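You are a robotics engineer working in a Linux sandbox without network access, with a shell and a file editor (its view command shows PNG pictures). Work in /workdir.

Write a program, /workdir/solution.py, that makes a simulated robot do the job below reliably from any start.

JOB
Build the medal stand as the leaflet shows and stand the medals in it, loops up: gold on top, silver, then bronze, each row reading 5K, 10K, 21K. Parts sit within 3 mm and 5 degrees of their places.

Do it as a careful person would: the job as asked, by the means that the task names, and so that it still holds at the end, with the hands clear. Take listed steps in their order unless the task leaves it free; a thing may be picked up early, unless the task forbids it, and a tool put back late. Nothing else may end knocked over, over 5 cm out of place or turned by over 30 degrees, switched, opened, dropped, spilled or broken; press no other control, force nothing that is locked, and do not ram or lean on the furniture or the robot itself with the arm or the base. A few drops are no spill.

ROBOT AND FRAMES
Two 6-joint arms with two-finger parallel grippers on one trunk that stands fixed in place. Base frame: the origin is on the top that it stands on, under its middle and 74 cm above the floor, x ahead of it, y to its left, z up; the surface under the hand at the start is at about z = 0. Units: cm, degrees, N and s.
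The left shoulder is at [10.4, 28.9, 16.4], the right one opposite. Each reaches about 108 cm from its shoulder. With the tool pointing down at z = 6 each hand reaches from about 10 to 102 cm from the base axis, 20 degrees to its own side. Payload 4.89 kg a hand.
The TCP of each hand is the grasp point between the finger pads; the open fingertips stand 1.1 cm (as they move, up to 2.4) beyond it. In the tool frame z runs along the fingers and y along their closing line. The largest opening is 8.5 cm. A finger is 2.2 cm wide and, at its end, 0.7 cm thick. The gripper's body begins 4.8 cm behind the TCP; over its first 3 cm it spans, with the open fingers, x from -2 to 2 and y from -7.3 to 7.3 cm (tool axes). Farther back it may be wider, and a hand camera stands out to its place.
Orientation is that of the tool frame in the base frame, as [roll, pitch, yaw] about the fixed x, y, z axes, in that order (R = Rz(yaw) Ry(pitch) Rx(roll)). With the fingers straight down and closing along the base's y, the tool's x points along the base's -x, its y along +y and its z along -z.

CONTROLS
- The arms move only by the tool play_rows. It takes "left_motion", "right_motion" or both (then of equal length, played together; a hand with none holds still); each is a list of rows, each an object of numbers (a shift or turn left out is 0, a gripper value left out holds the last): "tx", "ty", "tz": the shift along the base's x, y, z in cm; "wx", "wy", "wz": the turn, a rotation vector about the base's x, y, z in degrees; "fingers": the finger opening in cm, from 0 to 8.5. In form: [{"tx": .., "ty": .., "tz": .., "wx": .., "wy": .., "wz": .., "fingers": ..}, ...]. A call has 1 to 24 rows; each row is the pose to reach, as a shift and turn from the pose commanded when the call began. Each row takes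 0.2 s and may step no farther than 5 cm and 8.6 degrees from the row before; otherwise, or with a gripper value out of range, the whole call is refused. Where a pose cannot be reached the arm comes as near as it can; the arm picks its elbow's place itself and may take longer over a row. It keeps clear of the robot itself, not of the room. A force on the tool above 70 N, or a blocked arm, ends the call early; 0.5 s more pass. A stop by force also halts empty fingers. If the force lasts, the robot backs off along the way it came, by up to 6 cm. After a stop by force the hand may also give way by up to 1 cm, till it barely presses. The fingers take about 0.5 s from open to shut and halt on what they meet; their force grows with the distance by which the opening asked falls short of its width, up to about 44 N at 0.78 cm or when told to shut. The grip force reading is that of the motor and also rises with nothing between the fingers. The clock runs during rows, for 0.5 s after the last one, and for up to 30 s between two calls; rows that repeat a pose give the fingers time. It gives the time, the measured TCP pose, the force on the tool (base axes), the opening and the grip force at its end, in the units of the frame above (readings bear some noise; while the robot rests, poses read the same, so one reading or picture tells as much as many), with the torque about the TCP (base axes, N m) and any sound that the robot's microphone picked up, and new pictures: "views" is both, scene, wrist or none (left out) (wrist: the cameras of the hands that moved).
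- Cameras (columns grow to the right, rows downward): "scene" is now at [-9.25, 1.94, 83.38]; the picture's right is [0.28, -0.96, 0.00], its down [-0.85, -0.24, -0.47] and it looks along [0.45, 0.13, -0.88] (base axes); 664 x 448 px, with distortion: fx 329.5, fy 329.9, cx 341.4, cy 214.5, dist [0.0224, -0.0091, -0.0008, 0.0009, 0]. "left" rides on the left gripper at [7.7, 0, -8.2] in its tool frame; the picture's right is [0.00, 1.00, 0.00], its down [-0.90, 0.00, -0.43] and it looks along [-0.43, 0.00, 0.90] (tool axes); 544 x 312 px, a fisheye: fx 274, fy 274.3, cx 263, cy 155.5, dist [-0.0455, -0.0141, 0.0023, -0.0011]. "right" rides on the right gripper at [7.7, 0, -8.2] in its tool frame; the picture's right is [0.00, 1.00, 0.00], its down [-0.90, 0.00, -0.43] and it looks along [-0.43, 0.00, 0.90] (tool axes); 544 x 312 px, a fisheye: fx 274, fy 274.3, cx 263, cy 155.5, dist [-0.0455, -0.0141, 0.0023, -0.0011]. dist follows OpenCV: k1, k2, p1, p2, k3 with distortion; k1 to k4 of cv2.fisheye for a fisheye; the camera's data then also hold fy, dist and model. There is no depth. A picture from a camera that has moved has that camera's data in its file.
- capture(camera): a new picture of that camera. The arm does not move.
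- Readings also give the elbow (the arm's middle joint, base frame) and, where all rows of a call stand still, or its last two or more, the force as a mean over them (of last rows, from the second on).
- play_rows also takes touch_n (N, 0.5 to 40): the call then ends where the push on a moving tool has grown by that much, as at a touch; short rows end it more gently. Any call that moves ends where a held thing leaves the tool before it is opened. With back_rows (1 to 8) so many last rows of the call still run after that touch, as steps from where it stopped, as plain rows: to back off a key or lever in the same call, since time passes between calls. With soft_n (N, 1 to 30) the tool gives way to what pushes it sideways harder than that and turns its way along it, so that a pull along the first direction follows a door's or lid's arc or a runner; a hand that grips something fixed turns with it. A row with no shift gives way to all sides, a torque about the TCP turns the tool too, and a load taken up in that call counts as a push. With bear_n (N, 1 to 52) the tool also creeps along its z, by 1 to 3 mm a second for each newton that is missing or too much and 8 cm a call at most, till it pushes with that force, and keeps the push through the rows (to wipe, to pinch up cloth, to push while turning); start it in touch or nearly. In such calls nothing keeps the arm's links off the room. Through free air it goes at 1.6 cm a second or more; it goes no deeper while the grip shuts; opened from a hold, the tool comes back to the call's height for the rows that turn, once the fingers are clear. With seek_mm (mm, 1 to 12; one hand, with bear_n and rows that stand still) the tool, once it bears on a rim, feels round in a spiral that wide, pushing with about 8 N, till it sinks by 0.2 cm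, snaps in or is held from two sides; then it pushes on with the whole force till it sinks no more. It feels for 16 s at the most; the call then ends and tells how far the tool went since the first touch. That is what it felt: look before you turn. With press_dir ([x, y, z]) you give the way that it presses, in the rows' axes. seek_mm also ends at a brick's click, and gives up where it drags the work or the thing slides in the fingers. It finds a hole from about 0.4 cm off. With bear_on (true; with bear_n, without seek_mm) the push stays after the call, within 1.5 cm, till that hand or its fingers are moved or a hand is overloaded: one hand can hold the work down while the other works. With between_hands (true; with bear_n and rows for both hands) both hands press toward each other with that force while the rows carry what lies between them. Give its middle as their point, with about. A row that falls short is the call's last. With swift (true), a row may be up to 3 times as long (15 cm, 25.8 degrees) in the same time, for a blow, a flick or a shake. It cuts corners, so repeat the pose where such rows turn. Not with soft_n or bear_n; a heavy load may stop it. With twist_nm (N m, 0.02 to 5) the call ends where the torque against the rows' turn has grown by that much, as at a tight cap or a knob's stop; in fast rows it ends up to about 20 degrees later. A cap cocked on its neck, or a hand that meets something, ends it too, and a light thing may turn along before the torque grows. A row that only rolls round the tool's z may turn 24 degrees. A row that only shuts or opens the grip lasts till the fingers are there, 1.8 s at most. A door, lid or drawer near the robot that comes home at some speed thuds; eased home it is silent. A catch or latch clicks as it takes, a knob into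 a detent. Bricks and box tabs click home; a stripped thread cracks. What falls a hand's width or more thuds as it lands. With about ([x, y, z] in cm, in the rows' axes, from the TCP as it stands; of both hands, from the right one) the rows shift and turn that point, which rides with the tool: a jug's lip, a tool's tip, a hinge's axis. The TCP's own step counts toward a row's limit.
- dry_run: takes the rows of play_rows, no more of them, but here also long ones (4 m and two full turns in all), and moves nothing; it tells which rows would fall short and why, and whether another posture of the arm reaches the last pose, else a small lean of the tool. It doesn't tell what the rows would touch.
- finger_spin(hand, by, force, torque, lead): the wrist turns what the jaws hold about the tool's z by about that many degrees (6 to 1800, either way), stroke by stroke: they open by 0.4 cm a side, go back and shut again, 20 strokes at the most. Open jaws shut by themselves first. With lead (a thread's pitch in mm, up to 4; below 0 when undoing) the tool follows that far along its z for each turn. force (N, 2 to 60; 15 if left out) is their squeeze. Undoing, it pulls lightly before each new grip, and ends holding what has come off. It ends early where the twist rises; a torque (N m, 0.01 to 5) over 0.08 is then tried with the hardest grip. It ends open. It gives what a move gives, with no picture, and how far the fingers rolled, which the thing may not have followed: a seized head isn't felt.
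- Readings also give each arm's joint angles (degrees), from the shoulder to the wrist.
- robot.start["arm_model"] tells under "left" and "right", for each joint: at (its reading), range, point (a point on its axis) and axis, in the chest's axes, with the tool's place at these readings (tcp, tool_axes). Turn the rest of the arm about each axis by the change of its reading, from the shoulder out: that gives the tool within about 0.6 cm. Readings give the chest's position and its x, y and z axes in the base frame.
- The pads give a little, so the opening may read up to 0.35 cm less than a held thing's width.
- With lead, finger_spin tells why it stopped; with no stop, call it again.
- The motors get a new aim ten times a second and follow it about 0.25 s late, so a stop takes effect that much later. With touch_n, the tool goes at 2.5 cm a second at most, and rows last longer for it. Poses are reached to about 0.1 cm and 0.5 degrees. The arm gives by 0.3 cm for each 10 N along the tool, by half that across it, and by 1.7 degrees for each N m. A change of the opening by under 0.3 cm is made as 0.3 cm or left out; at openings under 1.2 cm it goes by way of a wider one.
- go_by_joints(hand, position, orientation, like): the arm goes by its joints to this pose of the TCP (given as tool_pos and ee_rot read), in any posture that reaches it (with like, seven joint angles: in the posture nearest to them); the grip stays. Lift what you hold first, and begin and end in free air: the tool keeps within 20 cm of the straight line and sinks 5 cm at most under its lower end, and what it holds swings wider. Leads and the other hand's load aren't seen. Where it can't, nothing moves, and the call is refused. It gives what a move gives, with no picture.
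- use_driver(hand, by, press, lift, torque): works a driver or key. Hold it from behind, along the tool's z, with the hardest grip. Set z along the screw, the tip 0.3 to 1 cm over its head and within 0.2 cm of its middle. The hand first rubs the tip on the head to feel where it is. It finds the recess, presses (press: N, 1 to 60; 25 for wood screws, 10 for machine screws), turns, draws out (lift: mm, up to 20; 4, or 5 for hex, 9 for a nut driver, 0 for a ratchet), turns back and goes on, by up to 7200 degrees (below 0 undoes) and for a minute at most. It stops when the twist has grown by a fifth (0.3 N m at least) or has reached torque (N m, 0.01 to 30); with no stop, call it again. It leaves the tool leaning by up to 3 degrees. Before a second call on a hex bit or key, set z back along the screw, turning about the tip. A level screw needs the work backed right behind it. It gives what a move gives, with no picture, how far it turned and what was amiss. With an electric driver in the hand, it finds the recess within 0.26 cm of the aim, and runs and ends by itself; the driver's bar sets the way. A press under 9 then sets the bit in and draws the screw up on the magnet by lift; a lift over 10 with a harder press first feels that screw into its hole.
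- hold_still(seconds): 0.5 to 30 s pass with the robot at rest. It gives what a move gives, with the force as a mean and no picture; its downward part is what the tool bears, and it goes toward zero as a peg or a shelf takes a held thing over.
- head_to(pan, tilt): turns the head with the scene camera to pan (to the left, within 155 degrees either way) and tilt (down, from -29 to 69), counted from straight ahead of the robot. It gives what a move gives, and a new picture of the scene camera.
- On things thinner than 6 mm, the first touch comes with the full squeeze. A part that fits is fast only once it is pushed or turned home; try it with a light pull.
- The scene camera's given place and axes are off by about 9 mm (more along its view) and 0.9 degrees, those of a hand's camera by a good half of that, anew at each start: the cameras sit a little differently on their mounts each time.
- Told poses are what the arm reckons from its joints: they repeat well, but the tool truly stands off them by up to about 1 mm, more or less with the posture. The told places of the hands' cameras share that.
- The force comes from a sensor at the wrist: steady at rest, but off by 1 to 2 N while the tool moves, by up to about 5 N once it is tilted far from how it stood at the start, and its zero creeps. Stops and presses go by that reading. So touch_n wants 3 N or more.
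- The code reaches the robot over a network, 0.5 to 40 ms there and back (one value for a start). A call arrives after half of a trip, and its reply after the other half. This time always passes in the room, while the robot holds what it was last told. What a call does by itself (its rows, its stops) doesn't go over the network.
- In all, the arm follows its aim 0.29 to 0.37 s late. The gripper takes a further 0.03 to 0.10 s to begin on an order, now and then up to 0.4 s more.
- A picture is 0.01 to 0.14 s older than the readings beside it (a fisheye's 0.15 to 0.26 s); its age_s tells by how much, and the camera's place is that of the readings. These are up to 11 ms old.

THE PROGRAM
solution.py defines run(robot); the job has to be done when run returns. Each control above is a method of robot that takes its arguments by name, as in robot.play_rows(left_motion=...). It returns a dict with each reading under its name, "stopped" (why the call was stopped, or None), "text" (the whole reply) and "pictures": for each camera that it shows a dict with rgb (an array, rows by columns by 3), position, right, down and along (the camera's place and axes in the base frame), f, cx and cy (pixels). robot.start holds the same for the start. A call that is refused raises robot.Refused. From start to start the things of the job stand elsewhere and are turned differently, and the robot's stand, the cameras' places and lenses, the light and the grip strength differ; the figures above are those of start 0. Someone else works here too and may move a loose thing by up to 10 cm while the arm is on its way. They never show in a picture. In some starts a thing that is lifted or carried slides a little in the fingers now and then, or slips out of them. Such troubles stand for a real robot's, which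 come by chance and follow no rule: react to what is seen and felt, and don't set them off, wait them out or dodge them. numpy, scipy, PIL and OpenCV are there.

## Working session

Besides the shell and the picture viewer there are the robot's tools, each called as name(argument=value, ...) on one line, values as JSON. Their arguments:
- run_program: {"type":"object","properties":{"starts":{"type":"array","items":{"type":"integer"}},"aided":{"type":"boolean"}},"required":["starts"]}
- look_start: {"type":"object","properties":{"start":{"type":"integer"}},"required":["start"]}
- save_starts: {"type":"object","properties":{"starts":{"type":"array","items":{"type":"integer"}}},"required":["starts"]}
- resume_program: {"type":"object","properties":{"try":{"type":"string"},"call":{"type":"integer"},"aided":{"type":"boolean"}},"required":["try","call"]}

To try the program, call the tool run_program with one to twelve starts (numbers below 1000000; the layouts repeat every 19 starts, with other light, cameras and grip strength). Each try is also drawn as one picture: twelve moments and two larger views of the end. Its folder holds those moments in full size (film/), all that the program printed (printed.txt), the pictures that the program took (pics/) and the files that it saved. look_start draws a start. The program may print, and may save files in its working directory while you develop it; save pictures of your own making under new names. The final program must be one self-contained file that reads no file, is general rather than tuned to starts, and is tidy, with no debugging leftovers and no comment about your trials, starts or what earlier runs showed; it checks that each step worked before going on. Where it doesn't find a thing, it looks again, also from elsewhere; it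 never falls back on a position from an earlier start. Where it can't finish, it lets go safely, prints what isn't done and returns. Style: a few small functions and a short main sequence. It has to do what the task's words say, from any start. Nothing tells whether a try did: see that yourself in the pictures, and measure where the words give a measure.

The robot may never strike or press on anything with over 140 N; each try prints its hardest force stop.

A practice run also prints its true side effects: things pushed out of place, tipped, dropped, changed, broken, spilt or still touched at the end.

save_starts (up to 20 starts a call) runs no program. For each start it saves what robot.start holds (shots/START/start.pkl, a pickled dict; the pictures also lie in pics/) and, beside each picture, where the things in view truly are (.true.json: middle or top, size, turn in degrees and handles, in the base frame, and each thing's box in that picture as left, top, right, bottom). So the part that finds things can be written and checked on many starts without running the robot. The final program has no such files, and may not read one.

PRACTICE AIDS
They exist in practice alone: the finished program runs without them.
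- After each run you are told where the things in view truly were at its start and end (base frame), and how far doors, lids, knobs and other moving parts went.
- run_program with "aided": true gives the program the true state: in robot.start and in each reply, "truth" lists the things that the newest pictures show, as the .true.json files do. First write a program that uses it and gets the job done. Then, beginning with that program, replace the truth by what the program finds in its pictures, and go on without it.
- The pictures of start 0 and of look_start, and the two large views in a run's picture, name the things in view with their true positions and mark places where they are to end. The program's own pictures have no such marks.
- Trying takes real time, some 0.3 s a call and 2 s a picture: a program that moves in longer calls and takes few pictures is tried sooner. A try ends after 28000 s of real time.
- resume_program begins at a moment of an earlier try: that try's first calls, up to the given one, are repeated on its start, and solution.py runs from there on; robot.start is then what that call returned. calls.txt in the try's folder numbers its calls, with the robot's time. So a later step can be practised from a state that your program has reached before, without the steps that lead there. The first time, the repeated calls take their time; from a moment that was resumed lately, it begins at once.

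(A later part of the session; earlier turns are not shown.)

```bash
cd /workdir && cat src/5_find.py src/6_fallen.py
```

```text
# ---------------------------------------------------------------- finding

TINTS = {'walnut': ((-0.85, 0.26, 0.18), (0.35, 0.07, 0.08)), 'oak': ((-0.45, 0.22, 0.37), (0.3, 0.06, 0.09)),
         'teak': ((-1, 0.35, 0.42), (0.5, 0.08, 0.13)), 'grey': ((-1.1, -0.04, -0.09), (0.45, 0.07, 0.08)),
         'print': ((-0.9, 0.25, 0.3), (0.5, 0.13, 0.2)), 'green': ((-1.2, -0.2, 0.45), (0.8, 0.13, 0.35))}


def likeness(shot, points, colour):
    mean, spread = TINTS[colour]
    return np.exp(-(((shot.tints(points) - mean) / spread) ** 2).sum(1) / 2)


def colour_map(shots, colour, z):
    """How well the table's places, at a height, show a colour in the shots."""
    points = flat_grid(z)
    weights = np.array([shot.sees(points) / norm(points - shot.T[:3, 3], axis=1) ** 2 for shot in shots])
    votes = weights * [likeness(shot, points, colour) for shot in shots]
    return np.float32(votes.sum(0) / (weights.sum(0) + 2e-5)).reshape(TABLE.shape[:2])


def candidates(shape, shots, yaws=np.arange(0, 360, 3)):
    """Places on the table where the colours suit a shape, the best first."""
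    maps = {key: colour_map(shots, *key) for key in {(patch[0], patch[5]) for patch in shape.patches}}
    span, scores = np.arange(-42, 43) * GRID, []
    for yaw in yaws:
        u, v = np.moveaxis(np.stack(np.meshgrid(span, span, indexing='ij'), -1) @ flat(0, 0, 0, yaw)[:2, :2], -1, 0)
        kernels = dict.fromkeys(maps, 0)
        for colour, x, y, length, width, z, weight in shape.patches:
            inside = np.clip(np.minimum(length / 2 - abs(u - x), width / 2 - abs(v - y)) / GRID + 0.5, 0, 1)
            kernels[colour, z] += weight * inside / inside.sum()
        scores.append(sum(cv2.filter2D(maps[key], -1, np.float32(kernels[key]), borderType=cv2.BORDER_CONSTANT) for key in maps))
    score, turn = np.max(scores, 0).ravel(), yaws[np.argmax(scores, 0)].ravel()
    while score.max() > 0.03:
        T = flat(*flat_grid(0)[score.argmax()], turn[score.argmax()])
        yield T
        x, y, _ = np.abs(apply(inv(T), flat_grid(0)).T)
        score[(x < shape.length * 0.7) & (y < shape.thickness * 0.7)] = 0


def fit_best(thing, places, shots, things, **options):
    """Fits a thing from each of some places, and leaves it where it matches best."""
    tried, arm, mount = [], shots[0].arm, shots[0].arm.mount
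    for thing.place in places:
        arm.mount = mount
        tried.append((fit(thing, shots, things, **options), thing.place, arm.mount))
    match, thing.place, arm.mount = max(tried, key=lambda result: result[0])
    return match


def turns(T, count):
    return [T @ flat(0, 0, 0, yaw) for yaw in np.arange(count) * 360 / count]


def locate(cell, thing, shots):
    """Finds a thing that stands on the table; tells how well it matches."""
    count = {RAIL: 1, MEDAL_RACK: 4}.get(thing.shape, 2)
    others = [t.T for t in cell.things if t.shape is thing.shape and t is not thing]
    best = 0, thing.place
    for T in itertools.islice(candidates(thing.shape, shots), 5):
        if all(norm((inv(other) @ T)[:2, 3] / (12, 1.8)) > 1 for other in others):
            match = fit_best(thing, turns(T, count), shots, cell.things, reach=9)
            best = max(best, (match, thing.place), key=lambda result: result[0])
            if match > 0.65:
                break
    thing.place = best[1]
    print(' locate', thing.name, round(best[0], 2), thing.place[:2, 3].round(1))
    return best[0]


def centre_camera(arm, shots):
    """Shifts the camera on its mount till the two fingers mirror each other in its pictures."""
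    across, reach = np.arange(-150, 151) * 0.02, np.arange(75)
    pads = np.array([(1.1, y, z) for z in fingertips(arm.width) - np.arange(0.5, 3.3, 0.2) for y in across])
    shade = np.median([np.log(shot.colours(apply(shot.tool, pads)).sum(1)).reshape(-1, len(across)) for shot in shots], 0)
    middle = min(range(90, 211), key=lambda i: np.abs(shade[:, i + reach] - shade[:, i - reach]).mean())
    arm.mount = flat(0, -across[middle]) @ arm.mount


def look_over(cell, arm, base, shift):
    """Pictures of the table by one hand; closer ones of the base tell how its camera sits."""
    cell.things = [Thing('unseen', Shape(oblong(40, 27), 150), flat(60, 0))]
    cell.use(arm)
    shots = [cell.shoot(arm) for x, y in ((30, 55), (30, 25), (52, 10), (30, -5))
             if cell.go(arm, flat(x + shift, shift - arm.inward * y, 48) @ pose(turn=15 * Y) @ DOWN, 1.2)]
    place = next(candidates(BASE, shots), None) if shots else None
    if place is None:
        return []
    cell.things = [base]
    joints = arm.joints(flat(*place[:2, 3], 26) @ DOWN)
    shots += [cell.shoot(arm) for spin in (120, 0, -120) if cell.go(arm, arm.body(np.r_[joints[:5], spin])[0])]
    centre_camera(arm, shots)
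    match = fit_best(base, turns(place, 2), shots, cell.things, reach=20, mount_leeway=MOUNT)
    print('base', len(shots), round(match, 2))
    return shots if match > 0.8 else []


def survey(cell, kit):
    """Finds the things on the table, looking again from elsewhere as long as one is missing."""
    for shift in (0, 4, -4):
        by_hand = [look_over(cell, arm, kit.base, shift) for arm in cell.arms[::-1]]
        shots = sum(by_hand, [])
        if all(by_hand):
            cell.walls[1] = max(69, kit.base.T[1, 3] + 70)
            cell.things = [kit.base] + [Thing('leaflet', LEAFLET, T) for T in
                                        itertools.islice(candidates(LEAFLET, shots, np.arange(-60, 61, 3)), 1)]
            for thing in [kit.side_rack, kit.medal_rack] + kit.rails:
                cell.things += [t for t in kit.all if t.rests_on(thing)]
                if locate(cell, thing, shots) < 0.6:
                    break
            else:
                return
    raise Trouble('not all things were found')


def find_moved(cell, thing):
    """Finds afresh a thing on the table that may have been moved; tells whether it was."""
    spot = thing.middle
    for first in (0, 90, 45):
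        shots = cell.views(spot, 14, 42, (first, first + 180))
        if shots and locate(cell, thing, shots) > 0.5:
            return norm(thing.middle - spot) > 0.4
    raise Trouble(f'the {thing.name} was not found again')


SEATED = (0.03, 0.1, 0.03, 0.3, 0.1, 0.5)


def look_at(cell, shot, thing):
    """Measures afresh a thing that should be in view, and what it rests on; tells whether that is still there."""
    root, before = thing.root, thing.root.place
    root.place = flat(*root.T[:2, 3], 0, yaw_of(root.T))
    match = fit(root, [shot], cell.things)
    print('  look', root.name, round(match, 2), (root.place - before)[:3, 3].round(2))
    if match < 0.28 or norm((root.place - before)[:3, 3]) > 1:
        root.place = before
        return False
    if thing is not root and thing.shape is RAIL:
        fit(thing, [shot], cell.things, SEATED, 3)
    return True


# ---------------------------------------------------------------- reading medals

METALS = {'gold': (0.25, 1.3), 'silver': (-0.03, -0.04), 'bronze': (0.54, 0.68)}
GLYPHS = {'0': [(0, 76), (-24, 55), (-24, -55), (0, -76), (24, -55), (24, 55), (0, 76)],
          '1': [(-28, 50), (0, 75), (0, -75)],
          '2': [(-25, 45), (0, 76), (25, 45), (-25, -73), (33, -73)],
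          '5': [(28, 74), (-22, 74), (-25, 10), (5, 25), (25, 0), (25, -55), (0, -76), (-26, -50)],
          'K': [(0, 72), (0, -84), (0, -21), (52, 72), (20, 9), (55, -84)]}
DISC = np.float32(norm(np.mgrid[-22:23, -22:23], axis=0) < 21.5)
FACE_DOTS, TEXT_DOTS = np.argwhere(DISC[::2, ::2]).T * 2, np.mgrid[11:30, 7:38].reshape(2, -1)


def lettering(text, places, ring):
    """A picture, a millimetre to the pixel, of glyphs at these places within a ring."""
    page = cv2.circle(np.zeros((450, 450), np.float32), (225, 225), ring, 1, 8)
    for glyph, x in zip(text, places):
        cv2.polylines(page, [np.int32(GLYPHS[glyph]) * (1, -1) + (225 + x, 225)], False, 1, 22)
    return cv2.GaussianBlur(cv2.resize(page, (45, 45), interpolation=cv2.INTER_AREA), (0, 0), 0.9)


PRINTS = {MEDALS['5K']: lettering('5K', (-49, 20), 202), MEDALS['10K']: lettering('10K', (-89, -17, 55), 195),
          MEDALS['21K']: lettering('21K', (-84, 6, 56), 190)}


def hub(shape):
    """The middle of a shape, leaving out a medal's loop."""
    return (shape.height - 0.7 * (shape in PRINTS)) / 2 * Z


def face_points(shape, poses, shot, dots):
    """For a medal at each of some poses: the places of some dots of its print on the near face, and whether that face shows."""
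    eye = inv(poses) @ shot.T[:, 3]
    side, (rows, columns) = np.sign(eye[:, 1:2]), dots
    own = np.stack(np.broadcast_arrays(side * (22 - columns) / 10, 0.2 * side, (22 - rows) / 10), -1) + hub(shape)
    return own @ poses[:, :3, :3].transpose(0, 2, 1) + poses[:, None, :3, 3], np.abs(eye[:, 1]) > 0.25 * norm(eye[:, :3], axis=1)


def print_match(shape, poses, shot, dots=FACE_DOTS):
    """How well a shot shows a medal's print at each of some poses, up to 1."""
    points, shows = face_points(shape, poses, shot, dots)
    pixels = np.float32(shot.project(points.reshape(-1, 3))).reshape(len(poses), -1, 2)
    ink, page = cv2.remap(shot.ink, pixels, None, cv2.INTER_LINEAR), PRINTS[shape][tuple(dots)]
    return shows * (ink * (page - page.mean())).mean(1) / np.sqrt(page.var() * (ink.var(1) + 0.0004))


def metal_gaps(shape, T, shots):
    """How far the colour of a medal's face is from that of each metal."""
    tints = [shot.tints(face_points(shape, T[None], shot, TEXT_DOTS)[0][0]) for shot in shots]
    return norm((np.median(np.vstack(tints), 0)[1:] - list(METALS.values())) * (1, 0.4), axis=1)


def jiggled(poses, pivot, spread):
    """The poses, each shifted and turned about a pivot at random, in its own axes."""
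    steps, moves = RANDOM.normal(size=(len(poses), 6)) * spread, np.tile(np.eye(4), (len(poses), 1, 1))
    moves[:, :3, :3] = Rotation.from_rotvec(steps[:, 3:], degrees=True).as_matrix()
    moves[:, :3, 3] = steps[:, :3] + pivot - moves[:, :3, :3] @ pivot
    return poses @ moves


def climb(score, poses, pivot, spread, rounds=14):
    """The best score, and its pose, that ever smaller random steps from the best of some poses lead to."""
    for turn in range(rounds):
        poses = poses[np.argsort(-score(poses))[:20]]
        poses = np.r_[poses, jiggled(np.resize(poses, (240, 4, 4)), pivot, np.multiply(spread, 0.85 ** turn))]
    scores = score(poses)
    return scores.max(), poses[scores.argmax()]


def read_medals(cell, kit):
    """Tells each medal's metal by its colour and its race by its print."""
    rack, kinds = kit.medal_rack, list(itertools.product(METALS, MEDALS))
    for turn in (0, 15, -15):
        shots = cell.views(apply(rack.T, (2.5, 0, 3)), 19, 19, yaw_of(rack.T) + turn + np.array([180, 0]))
        if not shots or fit_best(rack, turns(rack.T, 2), shots, cell.things) < 0.4:
            find_moved(cell, rack)
            continue
        near = np.array([flat(x, 0, z) for x in np.linspace(-0.3, 0.3, 9) for z in np.linspace(-0.3, 0.3, 9)])
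        races = np.array([[max(print_match(shape, t.T @ near, shot, TEXT_DOTS).max() for shot in shots) for shape in PRINTS]
                          for t in kit.medals])
        metals = np.array([metal_gaps(t.shape, t.T, shots) for t in kit.medals])
        chosen = linear_sum_assignment(np.repeat(metals, 3, 1) - np.tile(races, 3))[1]
        print('medals', len(shots), chosen, races[range(9), chosen % 3].round(2), (races.argmax(1) == chosen % 3).all())
        if races[range(9), chosen % 3].min() > 0.55:
            for thing, kind in zip(kit.medals, chosen):
                thing.name, thing.shape = '%s %s medal' % kinds[kind], MEDALS[kinds[kind][1]]
            return
    raise Trouble('the medals could not be told apart')


# ---------------------------------------------------------------- finding fallen parts

ANYHOW = (1, 1, 1, 10, 10, 10)
SLANTS = [pose(turn=slant * flat(0, 0, 0, bearing)[:3, 0])
          for slant, count in ((0, 1), (35, 4), (50, 6), (60, 8)) for bearing in np.arange(count) * 180 / count]


def print_spots(shape, shot, distances):
    """Poses at which a medal, at one of these distances, would look like something in a shot; and how much."""
    best, which, looks = np.zeros(shot.ink.shape), np.zeros(shot.ink.shape, int), []
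    for far, slant in itertools.product(distances, SLANTS):
        scale = shot.lens['f'] / far / 10
        half, mask = int(22 * scale), None
        for R in (slant @ spin for spin in turns(pose(), 24)):
            warp, size = np.c_[scale * R[:2, :2], half - scale * R[:2, :2] @ (22, 22)], (2 * half + 1,) * 2
            if mask is None:
                mask = cv2.warpAffine(DISC, warp, size)
                mask /= mask.sum()
                spread = cv2.filter2D(shot.ink ** 2, -1, mask) - cv2.filter2D(shot.ink, -1, mask) ** 2 + 0.0004
            page = cv2.warpAffine(PRINTS[shape], warp, size)
            page -= (page * mask).sum()
            match = cv2.filter2D(shot.ink, -1, page * mask) / np.sqrt(spread * (page ** 2 * mask).sum())
            which[match > best], best = len(looks), np.maximum(best, match)
            looks.append((far, R))
    for _ in range(8):
        row, column = map(int, np.unravel_index(best.argmax(), best.shape))
        (far, R), mirror = looks[which[row, column]], np.diag([1, 1, -1, 1])
        yield best[row, column], [shot.toward((column, row)) @ flat(0, 0, far * stretch) @ slanted @ pose(turn=90 * X) @ pose(-hub(shape))
                                  for slanted in (R, mirror @ R @ mirror) for stretch in np.linspace(0.75, 1.25, 120)]
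        cv2.circle(best, (column, row), 15, 0, -1)


def medal_guesses(cell, medal, shots, spot):
    """Sets of poses to start from, for a medal that shows in some shots."""
    known, found = np.array([apply(t.T, hub(t.shape)) for t in cell.things if t.shape in PRINTS]), []
    for shot in shots:
        for match, poses in print_spots(medal.shape, shot, norm(shot.T[:3, 3] - spot) * np.array([0.74, 0.87, 1.03, 1.22])):
            pixel = shot.project([apply(poses[0], hub(medal.shape))])
            if norm(shot.project(known) - pixel, axis=1).min() > 8:
                gaps = metal_gaps(medal.shape, poses[60], [shot])
                found.append((match - gaps[list(METALS).index(medal.name.split()[0])], np.array(poses)))
    return [poses for poses, in best_first(found)[:6]]


def medal_match(cell, medal, poses, shots):
    """Puts a medal where its print shows best, starting from some poses; tells how well two shots agree on that."""
    def matches(poses):
        return np.sort([print_match(medal.shape, poses, shot) for shot in shots], 0)
    pivot = hub(medal.shape)
    poses = np.r_[poses, jiggled(np.resize(poses, (720, 4, 4)), pivot, (0.07, 0.07, 0.07, 6, 6, 6))]
    medal.place = climb(lambda poses: (np.maximum(matches(poses), 0) ** 3).sum(0), poses, pivot, (0.15, 0.15, 0.15, 7, 7, 7))[1]
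    clearest = max(shots, key=lambda shot: print_match(medal.shape, medal.T[None], shot))
    is_other = any(t.shape in PRINTS and t is not medal and norm(t.middle - medal.middle) < 1 for t in cell.things)
    is_metal = list(METALS)[metal_gaps(medal.shape, medal.T, [clearest]).argmin()] in medal.name
    return matches(medal.T[None])[-2:].mean() * (is_metal and not is_other and medal.middle[2] > -0.3)


def body_points(shape):
    """Points that fill a shape made of boxes."""
    return np.vstack([apply(middle, list(itertools.product(*((np.arange(count) + 0.5) / count * 2 * h - h
                                                             for h, count in zip(half, np.ceil(half * 1.4))))))
                      for middle, half in shape.boxes])


def colour_guesses(cell, part, shots, spot):
    """Poses at which a part would fill the space that shows its colour from all sides."""
    size, corner = (90, 90, 26), spot * (1, 1, 0) - (27, 27, -0.2)
    points, body = np.indices(size).reshape(3, -1).T * GRID + corner, body_points(part.shape) - hub(part.shape)
    alike = np.array([likeness(shot, points, part.shape.colour) for shot in shots])
    likely = np.flatnonzero((alike > 0.2).sum(0) > 1)
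    seen = np.array([shot.sees(points[likely], cell.boxes(part)) for shot in shots])
    votes = np.zeros(len(points))
    votes[likely] = (seen.sum(0) > 1) * np.exp((seen * np.log(alike[:, likely] + 0.03)).sum(0) / np.maximum(seen.sum(0), 1))

    def filled(poses):
        cells = (body @ poses[:, :3, :3].transpose(0, 2, 1) + poses[:, None, :3, 3] - corner) / GRID
        return map_coordinates(votes.reshape(size), np.moveaxis(cells, 2, 0), order=1).mean(1)
    for _ in range(5 if votes.any() else 0):
        poses = np.tile(np.eye(4), (30000, 1, 1))
        poses[:, :3, :3] = Rotation.from_quat(RANDOM.normal(size=(len(poses), 4))).as_matrix()
        poses[:, :3, 3] = RANDOM.choice(points, len(poses), p=votes ** 3 / (votes ** 3).sum())
        T = climb(filled, poses, 0 * X, (1.2, 0.8, 1.2, 9, 9, 9), 22)[1]
        yield [T @ pose(turn=roll * X) @ pose(-hub(part.shape)) for roll in (np.arange(0, 360, 45) if part.shape is RAIL else [0])]


def edge_match(cell, part, poses, shots):
    """Puts a part where its edges show best, starting from some poses; tells how well they do."""
    match = fit_best(part, poses, shots, cell.things, leeway=ANYHOW, reach=9)
    if part.shape is PLATE:
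        low, high = (np.mean([shot.tints(apply(part.T, np.linspace((-4, 0, z), (4, 0, z), 40)))[:, 1] for shot in shots]) for z in (0.8, 2.6))
        if low > high:
            part.place = part.place @ pose(PLATE.height * Z, 180 * Y)
    return match * (part.middle[2] > -0.2)


def find_near(cell, part, spot, expected):
    """Looks for a fallen part round a spot on the table, and at some poses where it may well be."""
    guesses, match = (medal_guesses, medal_match) if part.shape in PRINTS else (colour_guesses, edge_match)
    holder = min(cell.things, key=lambda t: norm(t.middle - spot) + 1000 * (t.shape not in (BASE, MEDAL_RACK)))
    part.place, tried = UNSEEN, []
    shots = cell.views(spot, 20, 23, yaw_of(holder.T) + np.arange(4) * 90) + cell.views(spot, 4, 34, [180])
    if len(shots) < 2:
        return False
    for poses in [T[None] for T in expected] + list(guesses(cell, part, shots, spot)):
        tried.append((match(cell, part, poses, shots), part.place))
    print(' wide', len(shots), [(round(float(m), 2), T[:3, 3].round(1).tolist()) for m, T in tried])
    for first, T in sorted(tried, key=lambda result: -result[0])[:2]:
        if first > 0.4:
            part.place = T
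            facing, distance = np.degrees(np.arctan2(T[1, 1], T[0, 1])), 10 + part.shape.length / 2
            closer = cell.views(part.middle, distance, distance + 4, facing + np.array([-25, 25, 155, 205]))
            second = match(cell, part, T[None], closer if len(closer) > 2 else closer + shots)
            print(' close', len(closer), round(second, 2), part.middle.round(2), part.T[2, :3].round(2))
            if second > 0.55:
                return True
    part.place = UNSEEN
    return False
```

```bash
cd /workdir && cat src/7_handle.py
```

```text
# ---------------------------------------------------------------- choosing grips

HOVER, LIFT, SNUG = 7, 3, 0.25


class Grip:
    """A tool pose in a part's frame, from where the fingertips are; the width that it holds; how awkward it is."""

    def __init__(self, tips, width, cost):
        self.T, self.width, self.cost = tips @ flat(0, 0, -fingertips(width)), width, cost
        self.opening = width + (0.8 if 2 < width < 3 else 1.2)

    def balls(self):
        return moved_balls(self.T, np.r_[finger_balls(self.width), finger_balls(self.opening), HAND_BALLS])


def face_grips(shape):
    for (i, (x, z, angle)), tilt, flip in itertools.product(enumerate(shape.holds), (0, 12, -12, 24, -24, 36, -36), (0, 180)):
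        tips = pose((x, 0, z), angle * Y) @ flat(0, 0, 1.1 * abs(np.sin(np.radians(tilt))), flip) @ pose(turn=tilt * Y) @ DOWN
        yield Grip(tips, shape.thickness, abs(tilt) / 30 + 0.5 * (i > 0))


def rim_grips(shape):
    tilts = (0,) if shape is SIDE else (0, 25, -25, 50, -50)
    for (x, z, angle, width), face, tilt, flip in itertools.product(shape.pinches, (90, -90), tilts, (90, -90)):
        tips = pose((x, 0, z), -angle * Y) @ pose(turn=face * X) @ flat(0, 0, 0, flip) @ pose(turn=tilt * Y)
        beyond = min(shape.thickness / 2, 0.8) / np.cos(np.radians(tilt)) - 1.1 * abs(np.tan(np.radians(tilt)))
        yield Grip(tips @ flat(0, 0, beyond), width, 0.5 + abs(tilt) / 25 + abs(x) / 8)


def backed(T, distance=HOVER):
    return T @ flat(0, 0, -distance)


def room_at(cell, arm, part, T, grip):
    """The room that an arm has to hold a part at this pose, and to come and go."""
    tool = T @ grip.T
    room = -1 if tool[2, 2] > -0.3 else cell.clearance(arm, [arm.joints(P) for P in (tool, backed(tool), raised(tool, HOVER))], part=part)
    if room > 0:
        fingers = np.vstack([moved_balls(backed(tool, back), finger_balls(opening))
                             for back, opening in ((0, grip.width), (0, grip.opening), (1.5, grip.opening), (3, grip.opening))])
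        room = min(room, 1 + 5 * box_gap(fingers, cell.boxes(part)), 3 + 6 * (fingers[:, 2] - fingers[:, 3]).min())
    return min(room, 1.5)


def picks(cell, part):
    """The arms and grips with which a part can be taken up, and their room."""
    found = [(room_at(cell, arm, part, part.T, grip), arm, grip) for arm in cell.arms
             for grip in (*face_grips(part.shape), *rim_grips(part.shape))]
    return best_first((room - grip.cost - cell.doubt(part, arm), arm, grip, room) for room, arm, grip in found if room > 0)


def landings(cell, part, seat, options):
    """Those of some arms and grips that can put a part in a seat, each with the way round that it goes in."""
    yaws = (0,) if any(t.holder is part for t in cell.things) else seat.yaws
    found = [(min(room, room_at(cell, arm, part, seat.at(yaw), grip)), arm, grip, yaw)
             for arm, grip, room in options for yaw in yaws if grip.width == part.shape.thickness]
    return best_first((room - grip.cost - cell.doubt(part, arm) + 0.3 * (arm is cell.active) - yaw / 900, arm, grip, yaw)
                      for room, arm, grip, yaw in found if room > 0)


def hover(seat, yaw, grip):
    return raised(seat.at(yaw) @ grip, seat.depth + 2.5)


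def entry(part, T):
    """The pose in which a part enters its seat: a side dips its tall end, a little short of the slot's end."""
    end = part.shape.length / 2
    return T @ flat(end - 0.4, 0) @ pose(turn=5 * Y) @ flat(-end, 0) if part.shape is SIDE else T


def carry(cell, arm, part, grip, start, goal):
    """The route by which an arm would carry a part in a grip."""
    return cell.route(arm, start, goal, cell.load(part, grip), part=part)


def direct_ways(cell, part, seat):
    """Arms, grips and ways round by which one hand can take a part to a seat, with the poses on the way."""
    for arm, grip, yaw in landings(cell, part, seat, picks(cell, part))[:12]:
        route = carry(cell, arm, part, grip.T, raised(part.T @ grip.T, LIFT), hover(seat, yaw, grip.T))
        if route:
            yield arm, grip, yaw, thinned(route[0], 18) + [entry(part, seat.at(yaw)) @ grip.T, raised(seat.at(yaw) @ grip.T, -0.6)]


def meetings(cell, giver, part, grip, seat):
    """Poses in the air where the other hand can take a part over, with its grip and the way round for the seat."""
    taker = cell.other(giver)
    free = [(taker, second, 1.5) for second in face_grips(part.shape) if ball_gap(second.balls(), grip.balls()) > 0.2]
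    for _, second, yaw in landings(cell, part, seat, free)[:8]:
        between, level, found = grip.T[:3, 2] + second.T[:3, 2] + 1e-6, pose(-hub(part.shape)), []
        axis = np.cross(between, -Z)
        level = pose(turn=axis / norm(axis) * np.degrees(np.arctan2(norm(axis), -between[2]))) @ level
        for x, y, z, spin in itertools.product((32, 46), (-18, 0, 18), (22, 34), range(0, 360, 20)):
            T = flat(x, y, z, spin) @ level
            giving, taking = ([arm.joints(P) for P in (T @ G, backed(T @ G))] for arm, G in ((giver, grip.T), (taker, second.T)))
            room = cell.clearance(giver, giving, cell.load(part, grip.T), part=part)
            if room > 0.5:
                room = min(room, cell.clearance(taker, taking, partner=np.vstack(giver.body(giving[0])[1:]), part=part), 3)
                found.append((room - np.abs(np.array([giving[0], taking[0]])[:, 3:5]).max() / 30 - z / 20, T, room))
        for T, room in best_first(found)[:4]:
            if room > 0.5 and carry(cell, taker, part, second.T, T @ second.T, hover(seat, yaw, second.T)):
                yield T, second, yaw


def ways(cell, part, seat):
    """The direct ways, then those with a change of hands, which have no way round as yet."""
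    yield from direct_ways(cell, part, seat)
    options = picks(cell, part)
    for giver in sorted(cell.arms, key=lambda arm: [option[0] for option in options + [(arm,)]].index(arm)):
        for grip in [grip for arm, grip, _ in options if arm is giver][:5]:
            if any(carry(cell, giver, part, grip.T, raised(part.T @ grip.T, LIFT), T @ grip.T)
                   for T, _, _ in meetings(cell, giver, part, grip, seat)):
                yield giver, grip, None, []


def free_spots(cell, part, attitude=np.eye(4)):
    """Seats on the bare table with room for a part in some attitude, those in the middle of it first."""
    boxes, found = cell.boxes(part), []
    attitude = raised(attitude, -apply(attitude, [corner + side * part.shape.thickness * Y
                                                  for corner in part.shape.corners for side in (-0.5, 0.5)])[:, 2].min())
    for x, y, yaw in itertools.product(range(16, 57, 5), cell.walls[1] - np.arange(20, 121, 5), range(0, 180, 30)):
        T = flat(x, y, 0, yaw) @ attitude
        balls = outline_balls(part.shape, T)
        if balls[:, 0].min() > 10 and balls[:, 0].max() < 62 and box_gap(balls, boxes) > (2 if part.shape is RAIL else 6) \
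                and min(norm(balls[:, :2] - arm.foot[:2], axis=1).min() for arm in cell.arms) > 16:
            found.append((-norm((x - 35, y)), Seat(None, T)))
    return [seat for seat, in best_first(found)]


# ---------------------------------------------------------------- handling parts

def grasp(arm, part, grip):
    """Shuts the hovering hand on a part, or comes back empty."""
    goal, on_rim = part.T @ grip.T, grip.width != part.shape.thickness
    stretch = fingertips(grip.width) - fingertips(grip.opening)
    stopped = arm.move(backed(goal, 1.5), step=1, rest=0, touch_n=6) or \
        arm.move(backed(goal, -(stretch + 0.25) * on_rim), step=0.15 if on_rim else 0.4, touch_n=4)
    short = -(inv(goal) @ arm.T)[2, 3]
    if short < 0.6:
        if on_rim:
            arm.move(backed(goal, short + stretch - 0.03 if stopped else -0.15), rest=1)
        arm.play([arm.T] * 2, 0)
    print(' take', round(short, 2), arm.width)
    if abs(arm.width - grip.width) > 0.27 + grip.width / 30:
        arm.play([arm.T] * 2, grip.opening)
        arm.move(backed(arm.T), step=1.5)
        raise Astray('the fingers did not get hold of it')
    off = inv(goal) @ arm.T
    part.place, part.holder, part.fallen, arm.gripped = inv(grip.T @ flat(off[0, 3], 0, off[2, 3])), arm, False, arm.width


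def let_go(arm, opening):
    arm.gripped = 0
    arm.play([arm.T] * 2, opening)
    arm.move(backed(arm.T), step=1.5, rest=0)


def reach(cell, part, options):
    """Brings a hand over a part by the first of these ways that is open."""
    for arm, grip, yaw, onward in options:
        cell.use(arm)
        if cell.go(arm, backed(part.T @ grip.T), grip.opening) and arm.can_play([part.T @ grip.T] + onward):
            return arm, grip, yaw


def take_up(cell, part, seat):
    """Takes up a part in a way that leads to a seat, following it if it was moved; returns that way, if there is one."""
    sure = part.fallen
    for _ in range(4):
        try:
            way = reach(cell, part, ways(cell, part, seat))
            if not way:
                return None
            arm, grip, yaw = way
            print(part.name, arm.name, turn_of(grip.T @ DOWN).round(), grip.width, yaw)
            if part.fallen or look_at(cell, cell.shoot(arm), part) or sure:
                grasp(arm, part, grip)
                arm.move(raised(arm.T, LIFT), step=0.6, rest=0)
                return way
        except Astray:
            cell.failures[part, cell.active] += 1
            if sure:
                break
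        sure = not find_moved(cell, part.root)
    part.lose()
    raise Astray(f'the {part.name} is not where it was')


def hand_over(cell, giver, part, grip, seat):
    """Passes a part to the other hand; returns that arm, its grip and the way round for the seat."""
    taker = cell.other(giver)
    for T, second, yaw in itertools.islice(meetings(cell, giver, part, grip, seat), 10):
        cell.park(taker)
        if cell.go(giver, T @ grip.T):
            before = part.place
            m = fit(part, [cell.shoot(giver)], cell.things, (0.1, 0.1, 0.1, 4, 4, 4))
            print(' in hand', round(m, 2), (inv(before) @ part.place)[:3, 3].round(2), turn_of(inv(before) @ part.place).round(1), T[:3, 3].round(), turn_of(second.T @ DOWN).round())
            if cell.go(taker, backed(part.T @ second.T), second.opening) and taker.can_play([part.T @ second.T]):
                grasp(taker, part, second)
                let_go(giver, grip.opening)
                cell.use(taker)
                return taker, second, yaw
    raise Astray('the hands could not meet')


def feel(arm, part, T, rim):
    """Lowers the held part from above a rim toward a pose; tells how far above that pose it touches."""
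    goal = T @ inv(part.place)
    below = rim + 0.4 - (arm.T - goal)[2, 3]
    if below > -0.5:
        arm.play(line(arm.T, raised(arm.T, max(below, 0.2)), 0.7) + [raised(goal, rim + 0.4)] * 2)
    elif arm.move(raised(goal, rim + 0.6), step=0.4, touch_n=5):
        return (arm.T - goal)[2, 3]
    if not arm.move(raised(goal, -0.6), step=0.12, rest=1, touch_n=3.5):
        raise Astray('there is nothing under it')
    return (arm.T - goal)[2, 3]


def feel_round(arm, part, T, depth, nudges, snug):
    """Feels the held part into a slot near a pose, allowing for a slide in the fingers; tells whether it went in."""
    heights = {(0, 0): feel(arm, part, T, depth)}
    if heights[0, 0] > snug:
        slid = feel(arm, part, T @ flat(0.45, 0.45), min(heights[0, 0], SLIDE) + depth) - depth
        print(' slid', round(slid, 2))
        if slid > 2.4:
            raise Astray('something is in the way')
        if slid > 0.15:
            part.put(raised(part.T, -slid), arm)
            heights = {(0, 0): feel(arm, part, T, depth)}
    best = (0, 0)
    while heights[best] > snug and len(heights) < min(len(nudges), 9):
        nudge = min((n for n in nudges if n not in heights), key=lambda n: norm(np.subtract(n, best)) + 0.1 * norm(n))
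        heights[nudge] = feel(arm, part, T @ flat(*nudge), depth)
        if heights[nudge] < max(snug, heights[best] - 0.25):
            best = nudge
    print(' insert', {k: round(float(v), 2) for k, v in heights.items()})
    if heights[best] > snug and feel(arm, part, T @ flat(*best), depth) > snug:
        arm.play([arm.T] * 3, bear_n=8, seek_mm=7, press_dir=[0, 0, -1])
        print(' seek', (inv(T) @ part.T)[:3, 3].round(2))
    return -0.7 < (part.T - T)[2, 3] <= snug


NUDGES = [(x * 0.12, y * 0.12) for y in (0, -1, 1, -2, 2) for x in (0, -1, 1, -2, 2)]


def hook_in(arm, side, T, depth):
    """Dips a side's tall end into its slot, slides it to the slot's end and lays the side down."""
    if not feel_round(arm, side, entry(side, T), depth, NUDGES[::5], 0.65):
        return False
    arm.move(raised(arm.T, 0.15), rest=0)
    stop = arm.move(pose(0.75 * T[:3, 0]) @ arm.T, step=0.1, rest=1, touch_n=3)
    x, y, _ = apply(inv(T) @ side.T, side.shape.length / 2 * X) - side.shape.length / 2 * X
    for nudge in (0.02, 0.12, -0.08, 0.22):
        goal = T @ flat(x + nudge, y) @ inv(side.place)
        above = raised(goal, 0.15 if nudge == 0.02 else 0.4)
        arm.play(line(arm.T, above, 0.15, 0.8) + line(above, raised(goal, -0.5), 0.12), touch_n=9)
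        print(' hook', bool(stop), round(x, 2), round(y, 2), round((arm.T - goal)[2, 3], 2), turn_of(inv(T) @ side.T).round(1))
        if (arm.T - goal)[2, 3] < 0.2:
            return True
    return False


def insert(arm, part, T, depth):
    """Lowers the held part into its slot, or onto the table; tells whether it went in."""
    if not depth:
        return arm.move(raised(T @ inv(part.place), -2), step=0.3, touch_n=4)
    return hook_in(arm, part, T, depth) if part.shape is SIDE else feel_round(arm, part, T, depth, NUDGES, SNUG)


def put(cell, arm, part, opening, seat, yaw):
    """Carries the held part to its seat, following that if it was moved, and leaves it there."""
    sure = not seat.holder
    for _ in range(4):
        try:
            if not cell.go(arm, hover(seat, yaw, inv(part.place))):
                break
            if (seat.holder and look_at(cell, cell.shoot(arm), seat.holder) or sure) and insert(arm, part, seat.at(yaw), seat.depth):
                part.put(seat.at(0), seat.holder)
                return let_go(arm, opening)
        except Astray:
            pass
        arm.move(raised(arm.T, 4), step=0.8)
        if sure:
            break
        sure = not find_moved(cell, seat.holder.root)
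    cell.failures[part, arm] += 1
    raise Astray(f'the {part.name} did not go in')


def bring(cell, part, seat):
    """Moves a part to a seat; tells whether there was a way."""
    way = take_up(cell, part, seat)
    if way:
        arm, grip, yaw = way if way[2] is not None else hand_over(cell, way[0], part, way[1], seat)
        put(cell, arm, part, grip.opening, seat, yaw)
    return bool(way)


def free_hand(cell, arm):
    """Lays down what a hand still holds; from then on it counts as fallen."""
    part, arm.gripped = cell.held(arm), 0
    if part and arm.width > 0.15:
        cell.use(arm)
        grip = inv(part.place)
        attitude = pose(turn=np.sign(grip[1, 2]) * -90 * X) if abs(grip[1, 2]) > 0.5 else pose(turn=180 * X * (grip[2, 2] > 0))
        spots = (spot.at(yaw) @ grip for spot in free_spots(cell, part, attitude)[:60:3] for yaw in spot.yaws)
        any(cell.go(arm, raised(T, 3)) for T in spots)
        arm.move(raised(arm.T, -arm.T[2, 3]), step=0.5, touch_n=5)
        part.lose()
        let_go(arm, min(arm.width + 1.5, 8.5))
    elif part:
        part.lose()
        arm.move(raised(arm.T, max(0, 24 - arm.T[2, 3])), 1.2)
```

```bash
cd /workdir && cat src/8_job.py; cat dev/wrap.py dev/m1.py dev/mk.sh dev/sm.py dev/off.py
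```

```text
# ---------------------------------------------------------------- checking

def shows_seated(cell, shot, part):
    """Whether a shot shows a part sitting where it was put."""
    place, base_place = part.place, part.root.place
    fit(part.root, [shot], [t for t in cell.things if t is not part], (0.3, 0.3, 0.2, 0.5, 0.5, 1), 4)
    seated = part.T
    if part.shape in PRINTS:
        match, T = climb(lambda poses: print_match(part.shape, poses, shot, TEXT_DOTS), seated[None], hub(part.shape), (0.1, 0, 0.1, 0, 4, 0), 10)
        good = match > 0.45 and norm(apply(T - seated, hub(part.shape))) < 0.4 and norm(turn_of(inv(seated) @ T)) < 4
    else:
        match, T = fit(part, [shot], cell.things, (0.3, 0.03, 0.5, 1, 6, 0.5), 4), part.T
        good = match > 0.45 and apply(T - seated, part.shape.corners)[:, 2].max() < 0.3
    print('  check', part.name, bool(good), round(match, 2), apply(inv(seated) @ T - np.eye(4), hub(part.shape)).round(2), turn_of(inv(seated) @ T).round(1))
    part.place, part.root.place = place, base_place
    return good


def check(cell, base, parts):
    """Looks whether parts sit well in the stand; those that are seen not to count as fallen."""
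    looks = 0
    for bearing in (50, -50, 90, 0) if parts[0].shape is SIDE else (0, 22, -22, 0):
        middles = np.array([part.middle for part in parts])
        reach = 14 + np.ptp(middles, axis=0).max() / 2
        for shot in cell.views(middles.mean(0), reach, reach + 3, [yaw_of(base.T) - 90 + bearing]):
            if look_at(cell, shot, base) or not find_moved(cell, base):
                parts, looks = [part for part in parts if not shows_seated(cell, shot, part)], looks + 1
        if not parts or looks == 3:
            break
    for part in parts if looks else ():
        part.lose()


def check_all(cell, kit):
    """Checks all that is in the stand; sides that carry rails are vouched for by those."""
    parts = [t for t in kit.all if t.root is kit.base and t is not kit.base]
    parts = [t for t in parts if t.shape is not SIDE or not any(rail in parts for rail in kit.rails)]
    if parts:
        check(cell, kit.base, parts)


# ---------------------------------------------------------------- the job

def leaflet_steps(kit):
    """The parts and their seats in the leaflet's order: sides, title plate, rails, then gold, silver and bronze."""
    base, medals = kit.base, {t.name: t for t in kit.medals}
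    return ([(side, Seat(base, flat(x, 1.5, 1, 90), 1, (0,))) for side, x in zip(kit.sides, (-11, 11))]
            + [(kit.plate, Seat(base, flat(0, -8.5, 1), 1))]
            + [(rail, Seat(base, flat(0, y, z), 1.4)) for rail, y, z in zip(kit.rails, (-3.5, 1.5, 6.5), (3.7, 6.7, 9.7))]
            + [(medals[f'{metal} {race} medal'], Seat(rail, flat(x, 0, 1.3), 1.5))
               for metal, rail in zip(METALS, kit.rails[::-1]) for race, x in zip(MEDALS, COLUMNS)])


def undone(steps):
    return [(part, seat) for part, seat in steps if part.holder is not seat.holder]


def can_bring_later(cell, steps, part, T, seat):
    """Whether one hand could bring a part from a pose on the table to its seat once these steps are done."""
    before = [(t, t.place, t.holder) for t in [part] + [earlier for earlier, _ in steps]]
    for earlier, its_seat in steps:
        earlier.put(its_seat.at(0), its_seat.holder)
    part.put(T, None)
    possible = any(direct_ways(cell, part, seat))
    for t, place, holder in before:
        t.place, t.holder = place, holder
    return possible


def set_aside(cell, steps, rail):
    """Moves a rail to a place on the table from where it can be brought to its seat; tells whether it found one."""
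    i = [part for part, _ in steps].index(rail)
    spots = (spot for spot in free_spots(cell, rail)
             if any(direct_ways(cell, rail, spot)) and can_bring_later(cell, steps[:i], rail, spot.at(0), steps[i][1]))
    return any(bring(cell, rail, spot) for spot in itertools.islice(spots, 3))


def lies_under(part, rail):
    x, y, z = apply(inv(rail.T), outline_balls(part.shape, part.T)[:, :3]).T
    return ((abs(x) < 13) & (abs(y) < 1.1) & (z < 0)).any()


def is_at(part, seat):
    return any(norm(apply(part.T - seat.at(yaw), part.shape.corners), axis=1).max() < 0.3 for yaw in seat.yaws)


def search(cell, kit, part, seat):
    """Looks for a fallen part: where it was lost, in the stand and the rack, then all over the table."""
    last = part.T
    expected = [last, seat.at(0)] + ([part.home.at(0)] if part.home else [])
    spots = [part.middle, kit.base.middle, kit.medal_rack.middle] + [np.array([34, cell.walls[1] - y, 0]) for y in (54, 86, 22, 118)]
    if any(find_near(cell, part, spot * (1, 1, 0) + 4 * Z, expected) for spot in spots):
        return True
    part.place = last
    return False


def retrieve(cell, kit, steps, part, seat):
    """Finds a fallen part and brings it to its seat, or out of the way till its turn; failing that, takes a rail off."""
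    rails = [rail for rail in kit.rails if rail.holder is kit.base]
    if search(cell, kit, part, seat):
        if is_at(part, seat):
            part.place, part.holder, part.fallen = seat.place, seat.holder, False
            return
        goals = [seat] * (undone(steps)[0][0] is part) + ([part.home] if part.home else free_spots(cell, part)[:12:4])
        if not any(lies_under(part, rail) for rail in rails) and any(bring(cell, part, goal) for goal in goals):
            return check_step(cell, kit, steps, part)
    rails = [rail for rail in rails if norm(part.middle - kit.base.middle) < 22]
    if not any(set_aside(cell, steps, rail) for rail in sorted(rails, key=lambda rail: abs(apply(inv(rail.T), part.middle)[1]))):
        raise Trouble(f'the {part.name} could not be got back')


def check_step(cell, kit, steps, part):
    if part.root is kit.base:
        check(cell, kit.base, [part])
    if not undone(steps):
        check_all(cell, kit)


def clear_the_way(cell, steps):
    """Sets aside a rail that the sides would cut off from the arms, if there is one."""
    return any(set_aside(cell, steps, rail) for i, (rail, seat) in enumerate(steps)
               if rail.shape is RAIL and not can_bring_later(cell, steps[:i], rail, rail.T, seat))


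def next_move(cell, kit, steps):
    part, seat = min(undone(steps), key=lambda step: not step[0].fallen)
    if part.fallen:
        retrieve(cell, kit, steps, part, seat)
    elif len(undone(steps)) < len(steps) or not clear_the_way(cell, steps):
        if not bring(cell, part, seat):
            raise Trouble(f'no hand can take the {part.name} to its place')
        check_step(cell, kit, steps, part)


def build(cell, kit, steps):
    """Goes through the steps; after a mishap it frees the hands and looks the stand over first."""
    mishap = None
    for _ in range(2 * len(steps) + 10):
        try:
            if mishap:
                for arm in cell.arms:
                    free_hand(cell, arm)
                check_all(cell, kit)
            if not undone(steps):
                return
            mishap = next_move(cell, kit, steps)
        except (Astray, Slipped) as trouble:
            print('MISHAP', trouble)
            mishap = trouble
    raise Trouble('too many things went wrong')


def run(robot):
    cell, kit, steps = Cell(robot), Kit(), None
    try:
        for arm in cell.arms:
            arm.move(raised(arm.T, max(0, 42 - arm.T[2, 3])), 1.2)
        survey(cell, kit)
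        read_medals(cell, kit)
        steps = leaflet_steps(kit)
        build(cell, kit, steps)
    except (Trouble, robot.Refused) as trouble:
        print(f'Stopped: {trouble}. Not in place:', ', '.join(part.name for part, _ in undone(steps)) if steps else 'all parts')
    for step, arm in itertools.product((free_hand, Cell.park), cell.arms):
        with contextlib.suppress(Trouble, robot.Refused):
            step(cell, arm)


import pickle, traceback, time, builtins
_dbg = open('dbg.txt', 'w')
np.set_printoptions(suppress=True, linewidth=200)
def print(*a, **k):
    builtins.print(DEV['spy'].n if 'spy' in DEV else '', *a, file=_dbg, flush=True)
DEV = dict(shots=[], events=[], truth=None)
class Spy:
    def __init__(s, robot):
        s.r, s.start, s.Refused, s.n = robot, robot.start, robot.Refused, 0
        DEV['truth'] = robot.start.get('truth'); DEV['spy'] = s; s.last = robot.start
    def __getattr__(s, name):
        def call(**kw):
            out = getattr(s.r, name)(**kw); s.n += 1
            if name != 'dry_run':
                if 'clock' in out: s.last = out
                if out.get('truth') is not None and out.get('pictures'): DEV['truth'] = out['truth']
                DEV['events'].append((s.n, name, {k: (v[-1], len(v)) if 'motion' in k else v for k, v in kw.items()}, out['text']))
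            return out
        return call
_shoot = Cell.shoot
def shoot(self, arm):
    shot = _shoot(self, arm)
    import sys
    DEV['shots'].append(dict(n=DEV['spy'].n, by=sys._getframe(1).f_code.co_name, pic=shot.lens, arm=arm.name, mount=arm.mount.copy(), truth=DEV['truth'],
                             arms={a.name: (a.T.copy(), a.width) for a in self.arms},
                             tag=DEV.get('tag'), things=[(t.name, t.T.copy(), getattr(t.holder, 'name', None)) for t in self.things]))
    return shot
Cell.shoot = shoot
def dump():
    DEV['start'] = {k: v for k, v in DEV['spy'].start.items() if k != 'pictures'}
    pickle.dump({k: v for k, v in DEV.items() if k != 'spy'}, open('log.pkl', 'wb'))

def truth_of(part):
    key = {'5K': 'round', '10K': 'six sided', '21K': 'square'}
    w = part.name.split()
    name = f'{key[w[1]]} {w[0]} medal' if 'K' in part.name else part.name
    return [t for t in DEV['truth'] or [] if name in t['name'] and ('sided' in t['name']) == ('sided' in name)]

_run = run
def run(robot):
    try:
        _run(Spy(robot))
    except Exception:
        print(traceback.format_exc())
    finally:
        dump()
#!/bin/bash
cd /workdir; cat src/[1-8]*.py dev/wrap.py dev/$1.py > solution.py; python3 -c "import ast;ast.parse(open('solution.py').read())"
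"short summary of dbg logs: only what is unusual"
import sys,glob,re,pickle
for run in sorted(sum((glob.glob(f'/workdir/runs/{a}*') for a in sys.argv[1].split(',')),[])):
    out=[]; ways=[]
    for l in open(run+'/dbg.txt'):
        l=l.rstrip(); w=l.split()
        if len(w)<2: continue
        k=w[1]
        if k=='base' and float(w[-1])>0.85: continue
        if k=='locate' and float(re.search(r'(\d\.\d+) \[',l)[1])>0.6 and int(w[0])<80: continue
        if k=='medals' and l.endswith('True'): continue
        if k=='look':
            m=re.search(r'(\d\.\d+) \[(.*)\]',l)
            if float(m[1])>0.35 and max(abs(float(x)) for x in m[2].split())<0.3: continue
        if k=='take' and abs(float(w[2]))<0.15 and float(w[3])>0.3: continue
        if k=='insert' and l.count(':')==1 and abs(float(l.split(':')[1][:-1]))<0.2: continue
        if k=='hook' and w[2]=='True' and abs(float(w[5]))<0.2: continue
        if k=='check' and 'True' in l: continue
        m=re.match(r'(\d+) (.*) (left|right) (\[.*\]) ([\d.]+) (\w+)',l)
        if m:
            ways.append(m[3][0]); last=re.sub(r' +',' ',l)
            if m[6]=='None': out.append(last); last=None
            continue
        if ways and last: out.append(last); last=None
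        out.append(re.sub(r' +',' ',l)[:int(sys.argv[2]) if len(sys.argv)>2 else 170])
    try:
        E=pickle.load(open(run+'/log.pkl','rb'))['events']
        for n,name,kw,text in E:
            for l in text.split('\n'):
                if re.search('leant|blocked|out of reach|thud|left the tool|hardest',l) and 'hardest press' not in l: out.append(f'! {n} {l[:120]}')
    except Exception as e: out.append('no log')
    print('==',run.split('/')[-1],''.join(ways)); print('\n'.join(out)) if out else 0
import glob,pickle,sys,time,os
sys.path.insert(0,'/workdir/dev')
for f in sorted(glob.glob('/workdir/src/[1-8]*.py')): exec(compile(open(f).read(),f,'exec'))
from view import montage
np.set_printoptions(precision=3,suppress=True,linewidth=170)
class Fake:
    Refused=Exception
    def __init__(s,start): s.start=start
    def dry_run(s,**k): return dict(text='every row is in reach')
def load(run):
    L=pickle.load(open(run+'/log.pkl','rb'))
    cell=Cell(Fake(L['start'])); shots=[]
    for s in L['shots']:
        for a in cell.arms: a.T,a.width=s['arms'][a.name]
        arm=[a for a in cell.arms if a.name==s['arm']][0]
        sh=Shot(s['pic'],arm,cell.other(arm)); sh.log=s; shots.append(sh)
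    return L,cell,shots
def truth_T(t):
    n=t['name']; x,y,_=t['centre']; z=t['foot_top_z'][0]
    return flat(x,y,z,t['yaw']+(90 if 'side' in n and 'sided' not in n else 0))
def shape_of(n):
    for k,v in (('base',BASE),('stepped',SIDE),('rail',RAIL),('title',PLATE),('round',MEDALS['5K']),('six',MEDALS['10K']),('square',MEDALS['21K'])):
        if k in n: return v
def overlay(shot,things,scale=2,only=None):
    im=cv2.resize((255*(shot.lens['rgb']/255.)**0.7).astype(np.uint8),None,fx=scale,fy=scale,interpolation=cv2.INTER_CUBIC)
    for t in only or things:
        e=placed_edges(t,shot.edges_of(t,things))
        if len(e):
            for p in shot.project(e[:,:3]): cv2.circle(im,tuple(np.round((p+0.5)*scale-0.5).astype(int)),1,(0,255,0),-1)
    return im
def err(T,U):
    D=inv(U)@T; return np.r_[D[:3,3],turn_of(D)]
def shp(n):
    for k,v in (('base',BASE),('side rack',SIDE_RACK),('medal rack',MEDAL_RACK),('side',SIDE),('rail',RAIL),('title',PLATE),('leaflet',LEAFLET),*MEDALS.items()):
        if k in n: return v
_src=open('/workdir/dev/e5.py').read(); exec(_src[_src.index('def truth_things'):_src.index('def run')])
SURVEYS=sorted(glob.glob('/workdir/runs/008_*'))+['/workdir/runs/006_start1','/workdir/runs/006_start3']
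def scene_of(shot):
    "things of a logged shot, with holders"
    raw=shot.log['things']; things=[Thing(n,shp(n) or LEAFLET,T.copy()) for n,T,h in raw]
    arms={'left':None,'right':None}
    for t,(n,T,h) in zip(things,raw):
        if h in arms: t.held=True
        elif h:
            c=[u for u in things if u.name==h]
            t.put(T,min(c,key=lambda u:norm((inv(u.T)@T)[1:3,3]-(0,1.3))))
    shot.arm.mount=shot.log['mount'].copy()
    return things
def terr(t,truth):
    c=apply(t.T,(0,0,t.shape.height/2)); u=min(truth,key=lambda u:norm(np.array(u['centre'])-c)); return (c-u['centre'])@t.T[:3,:3]
```

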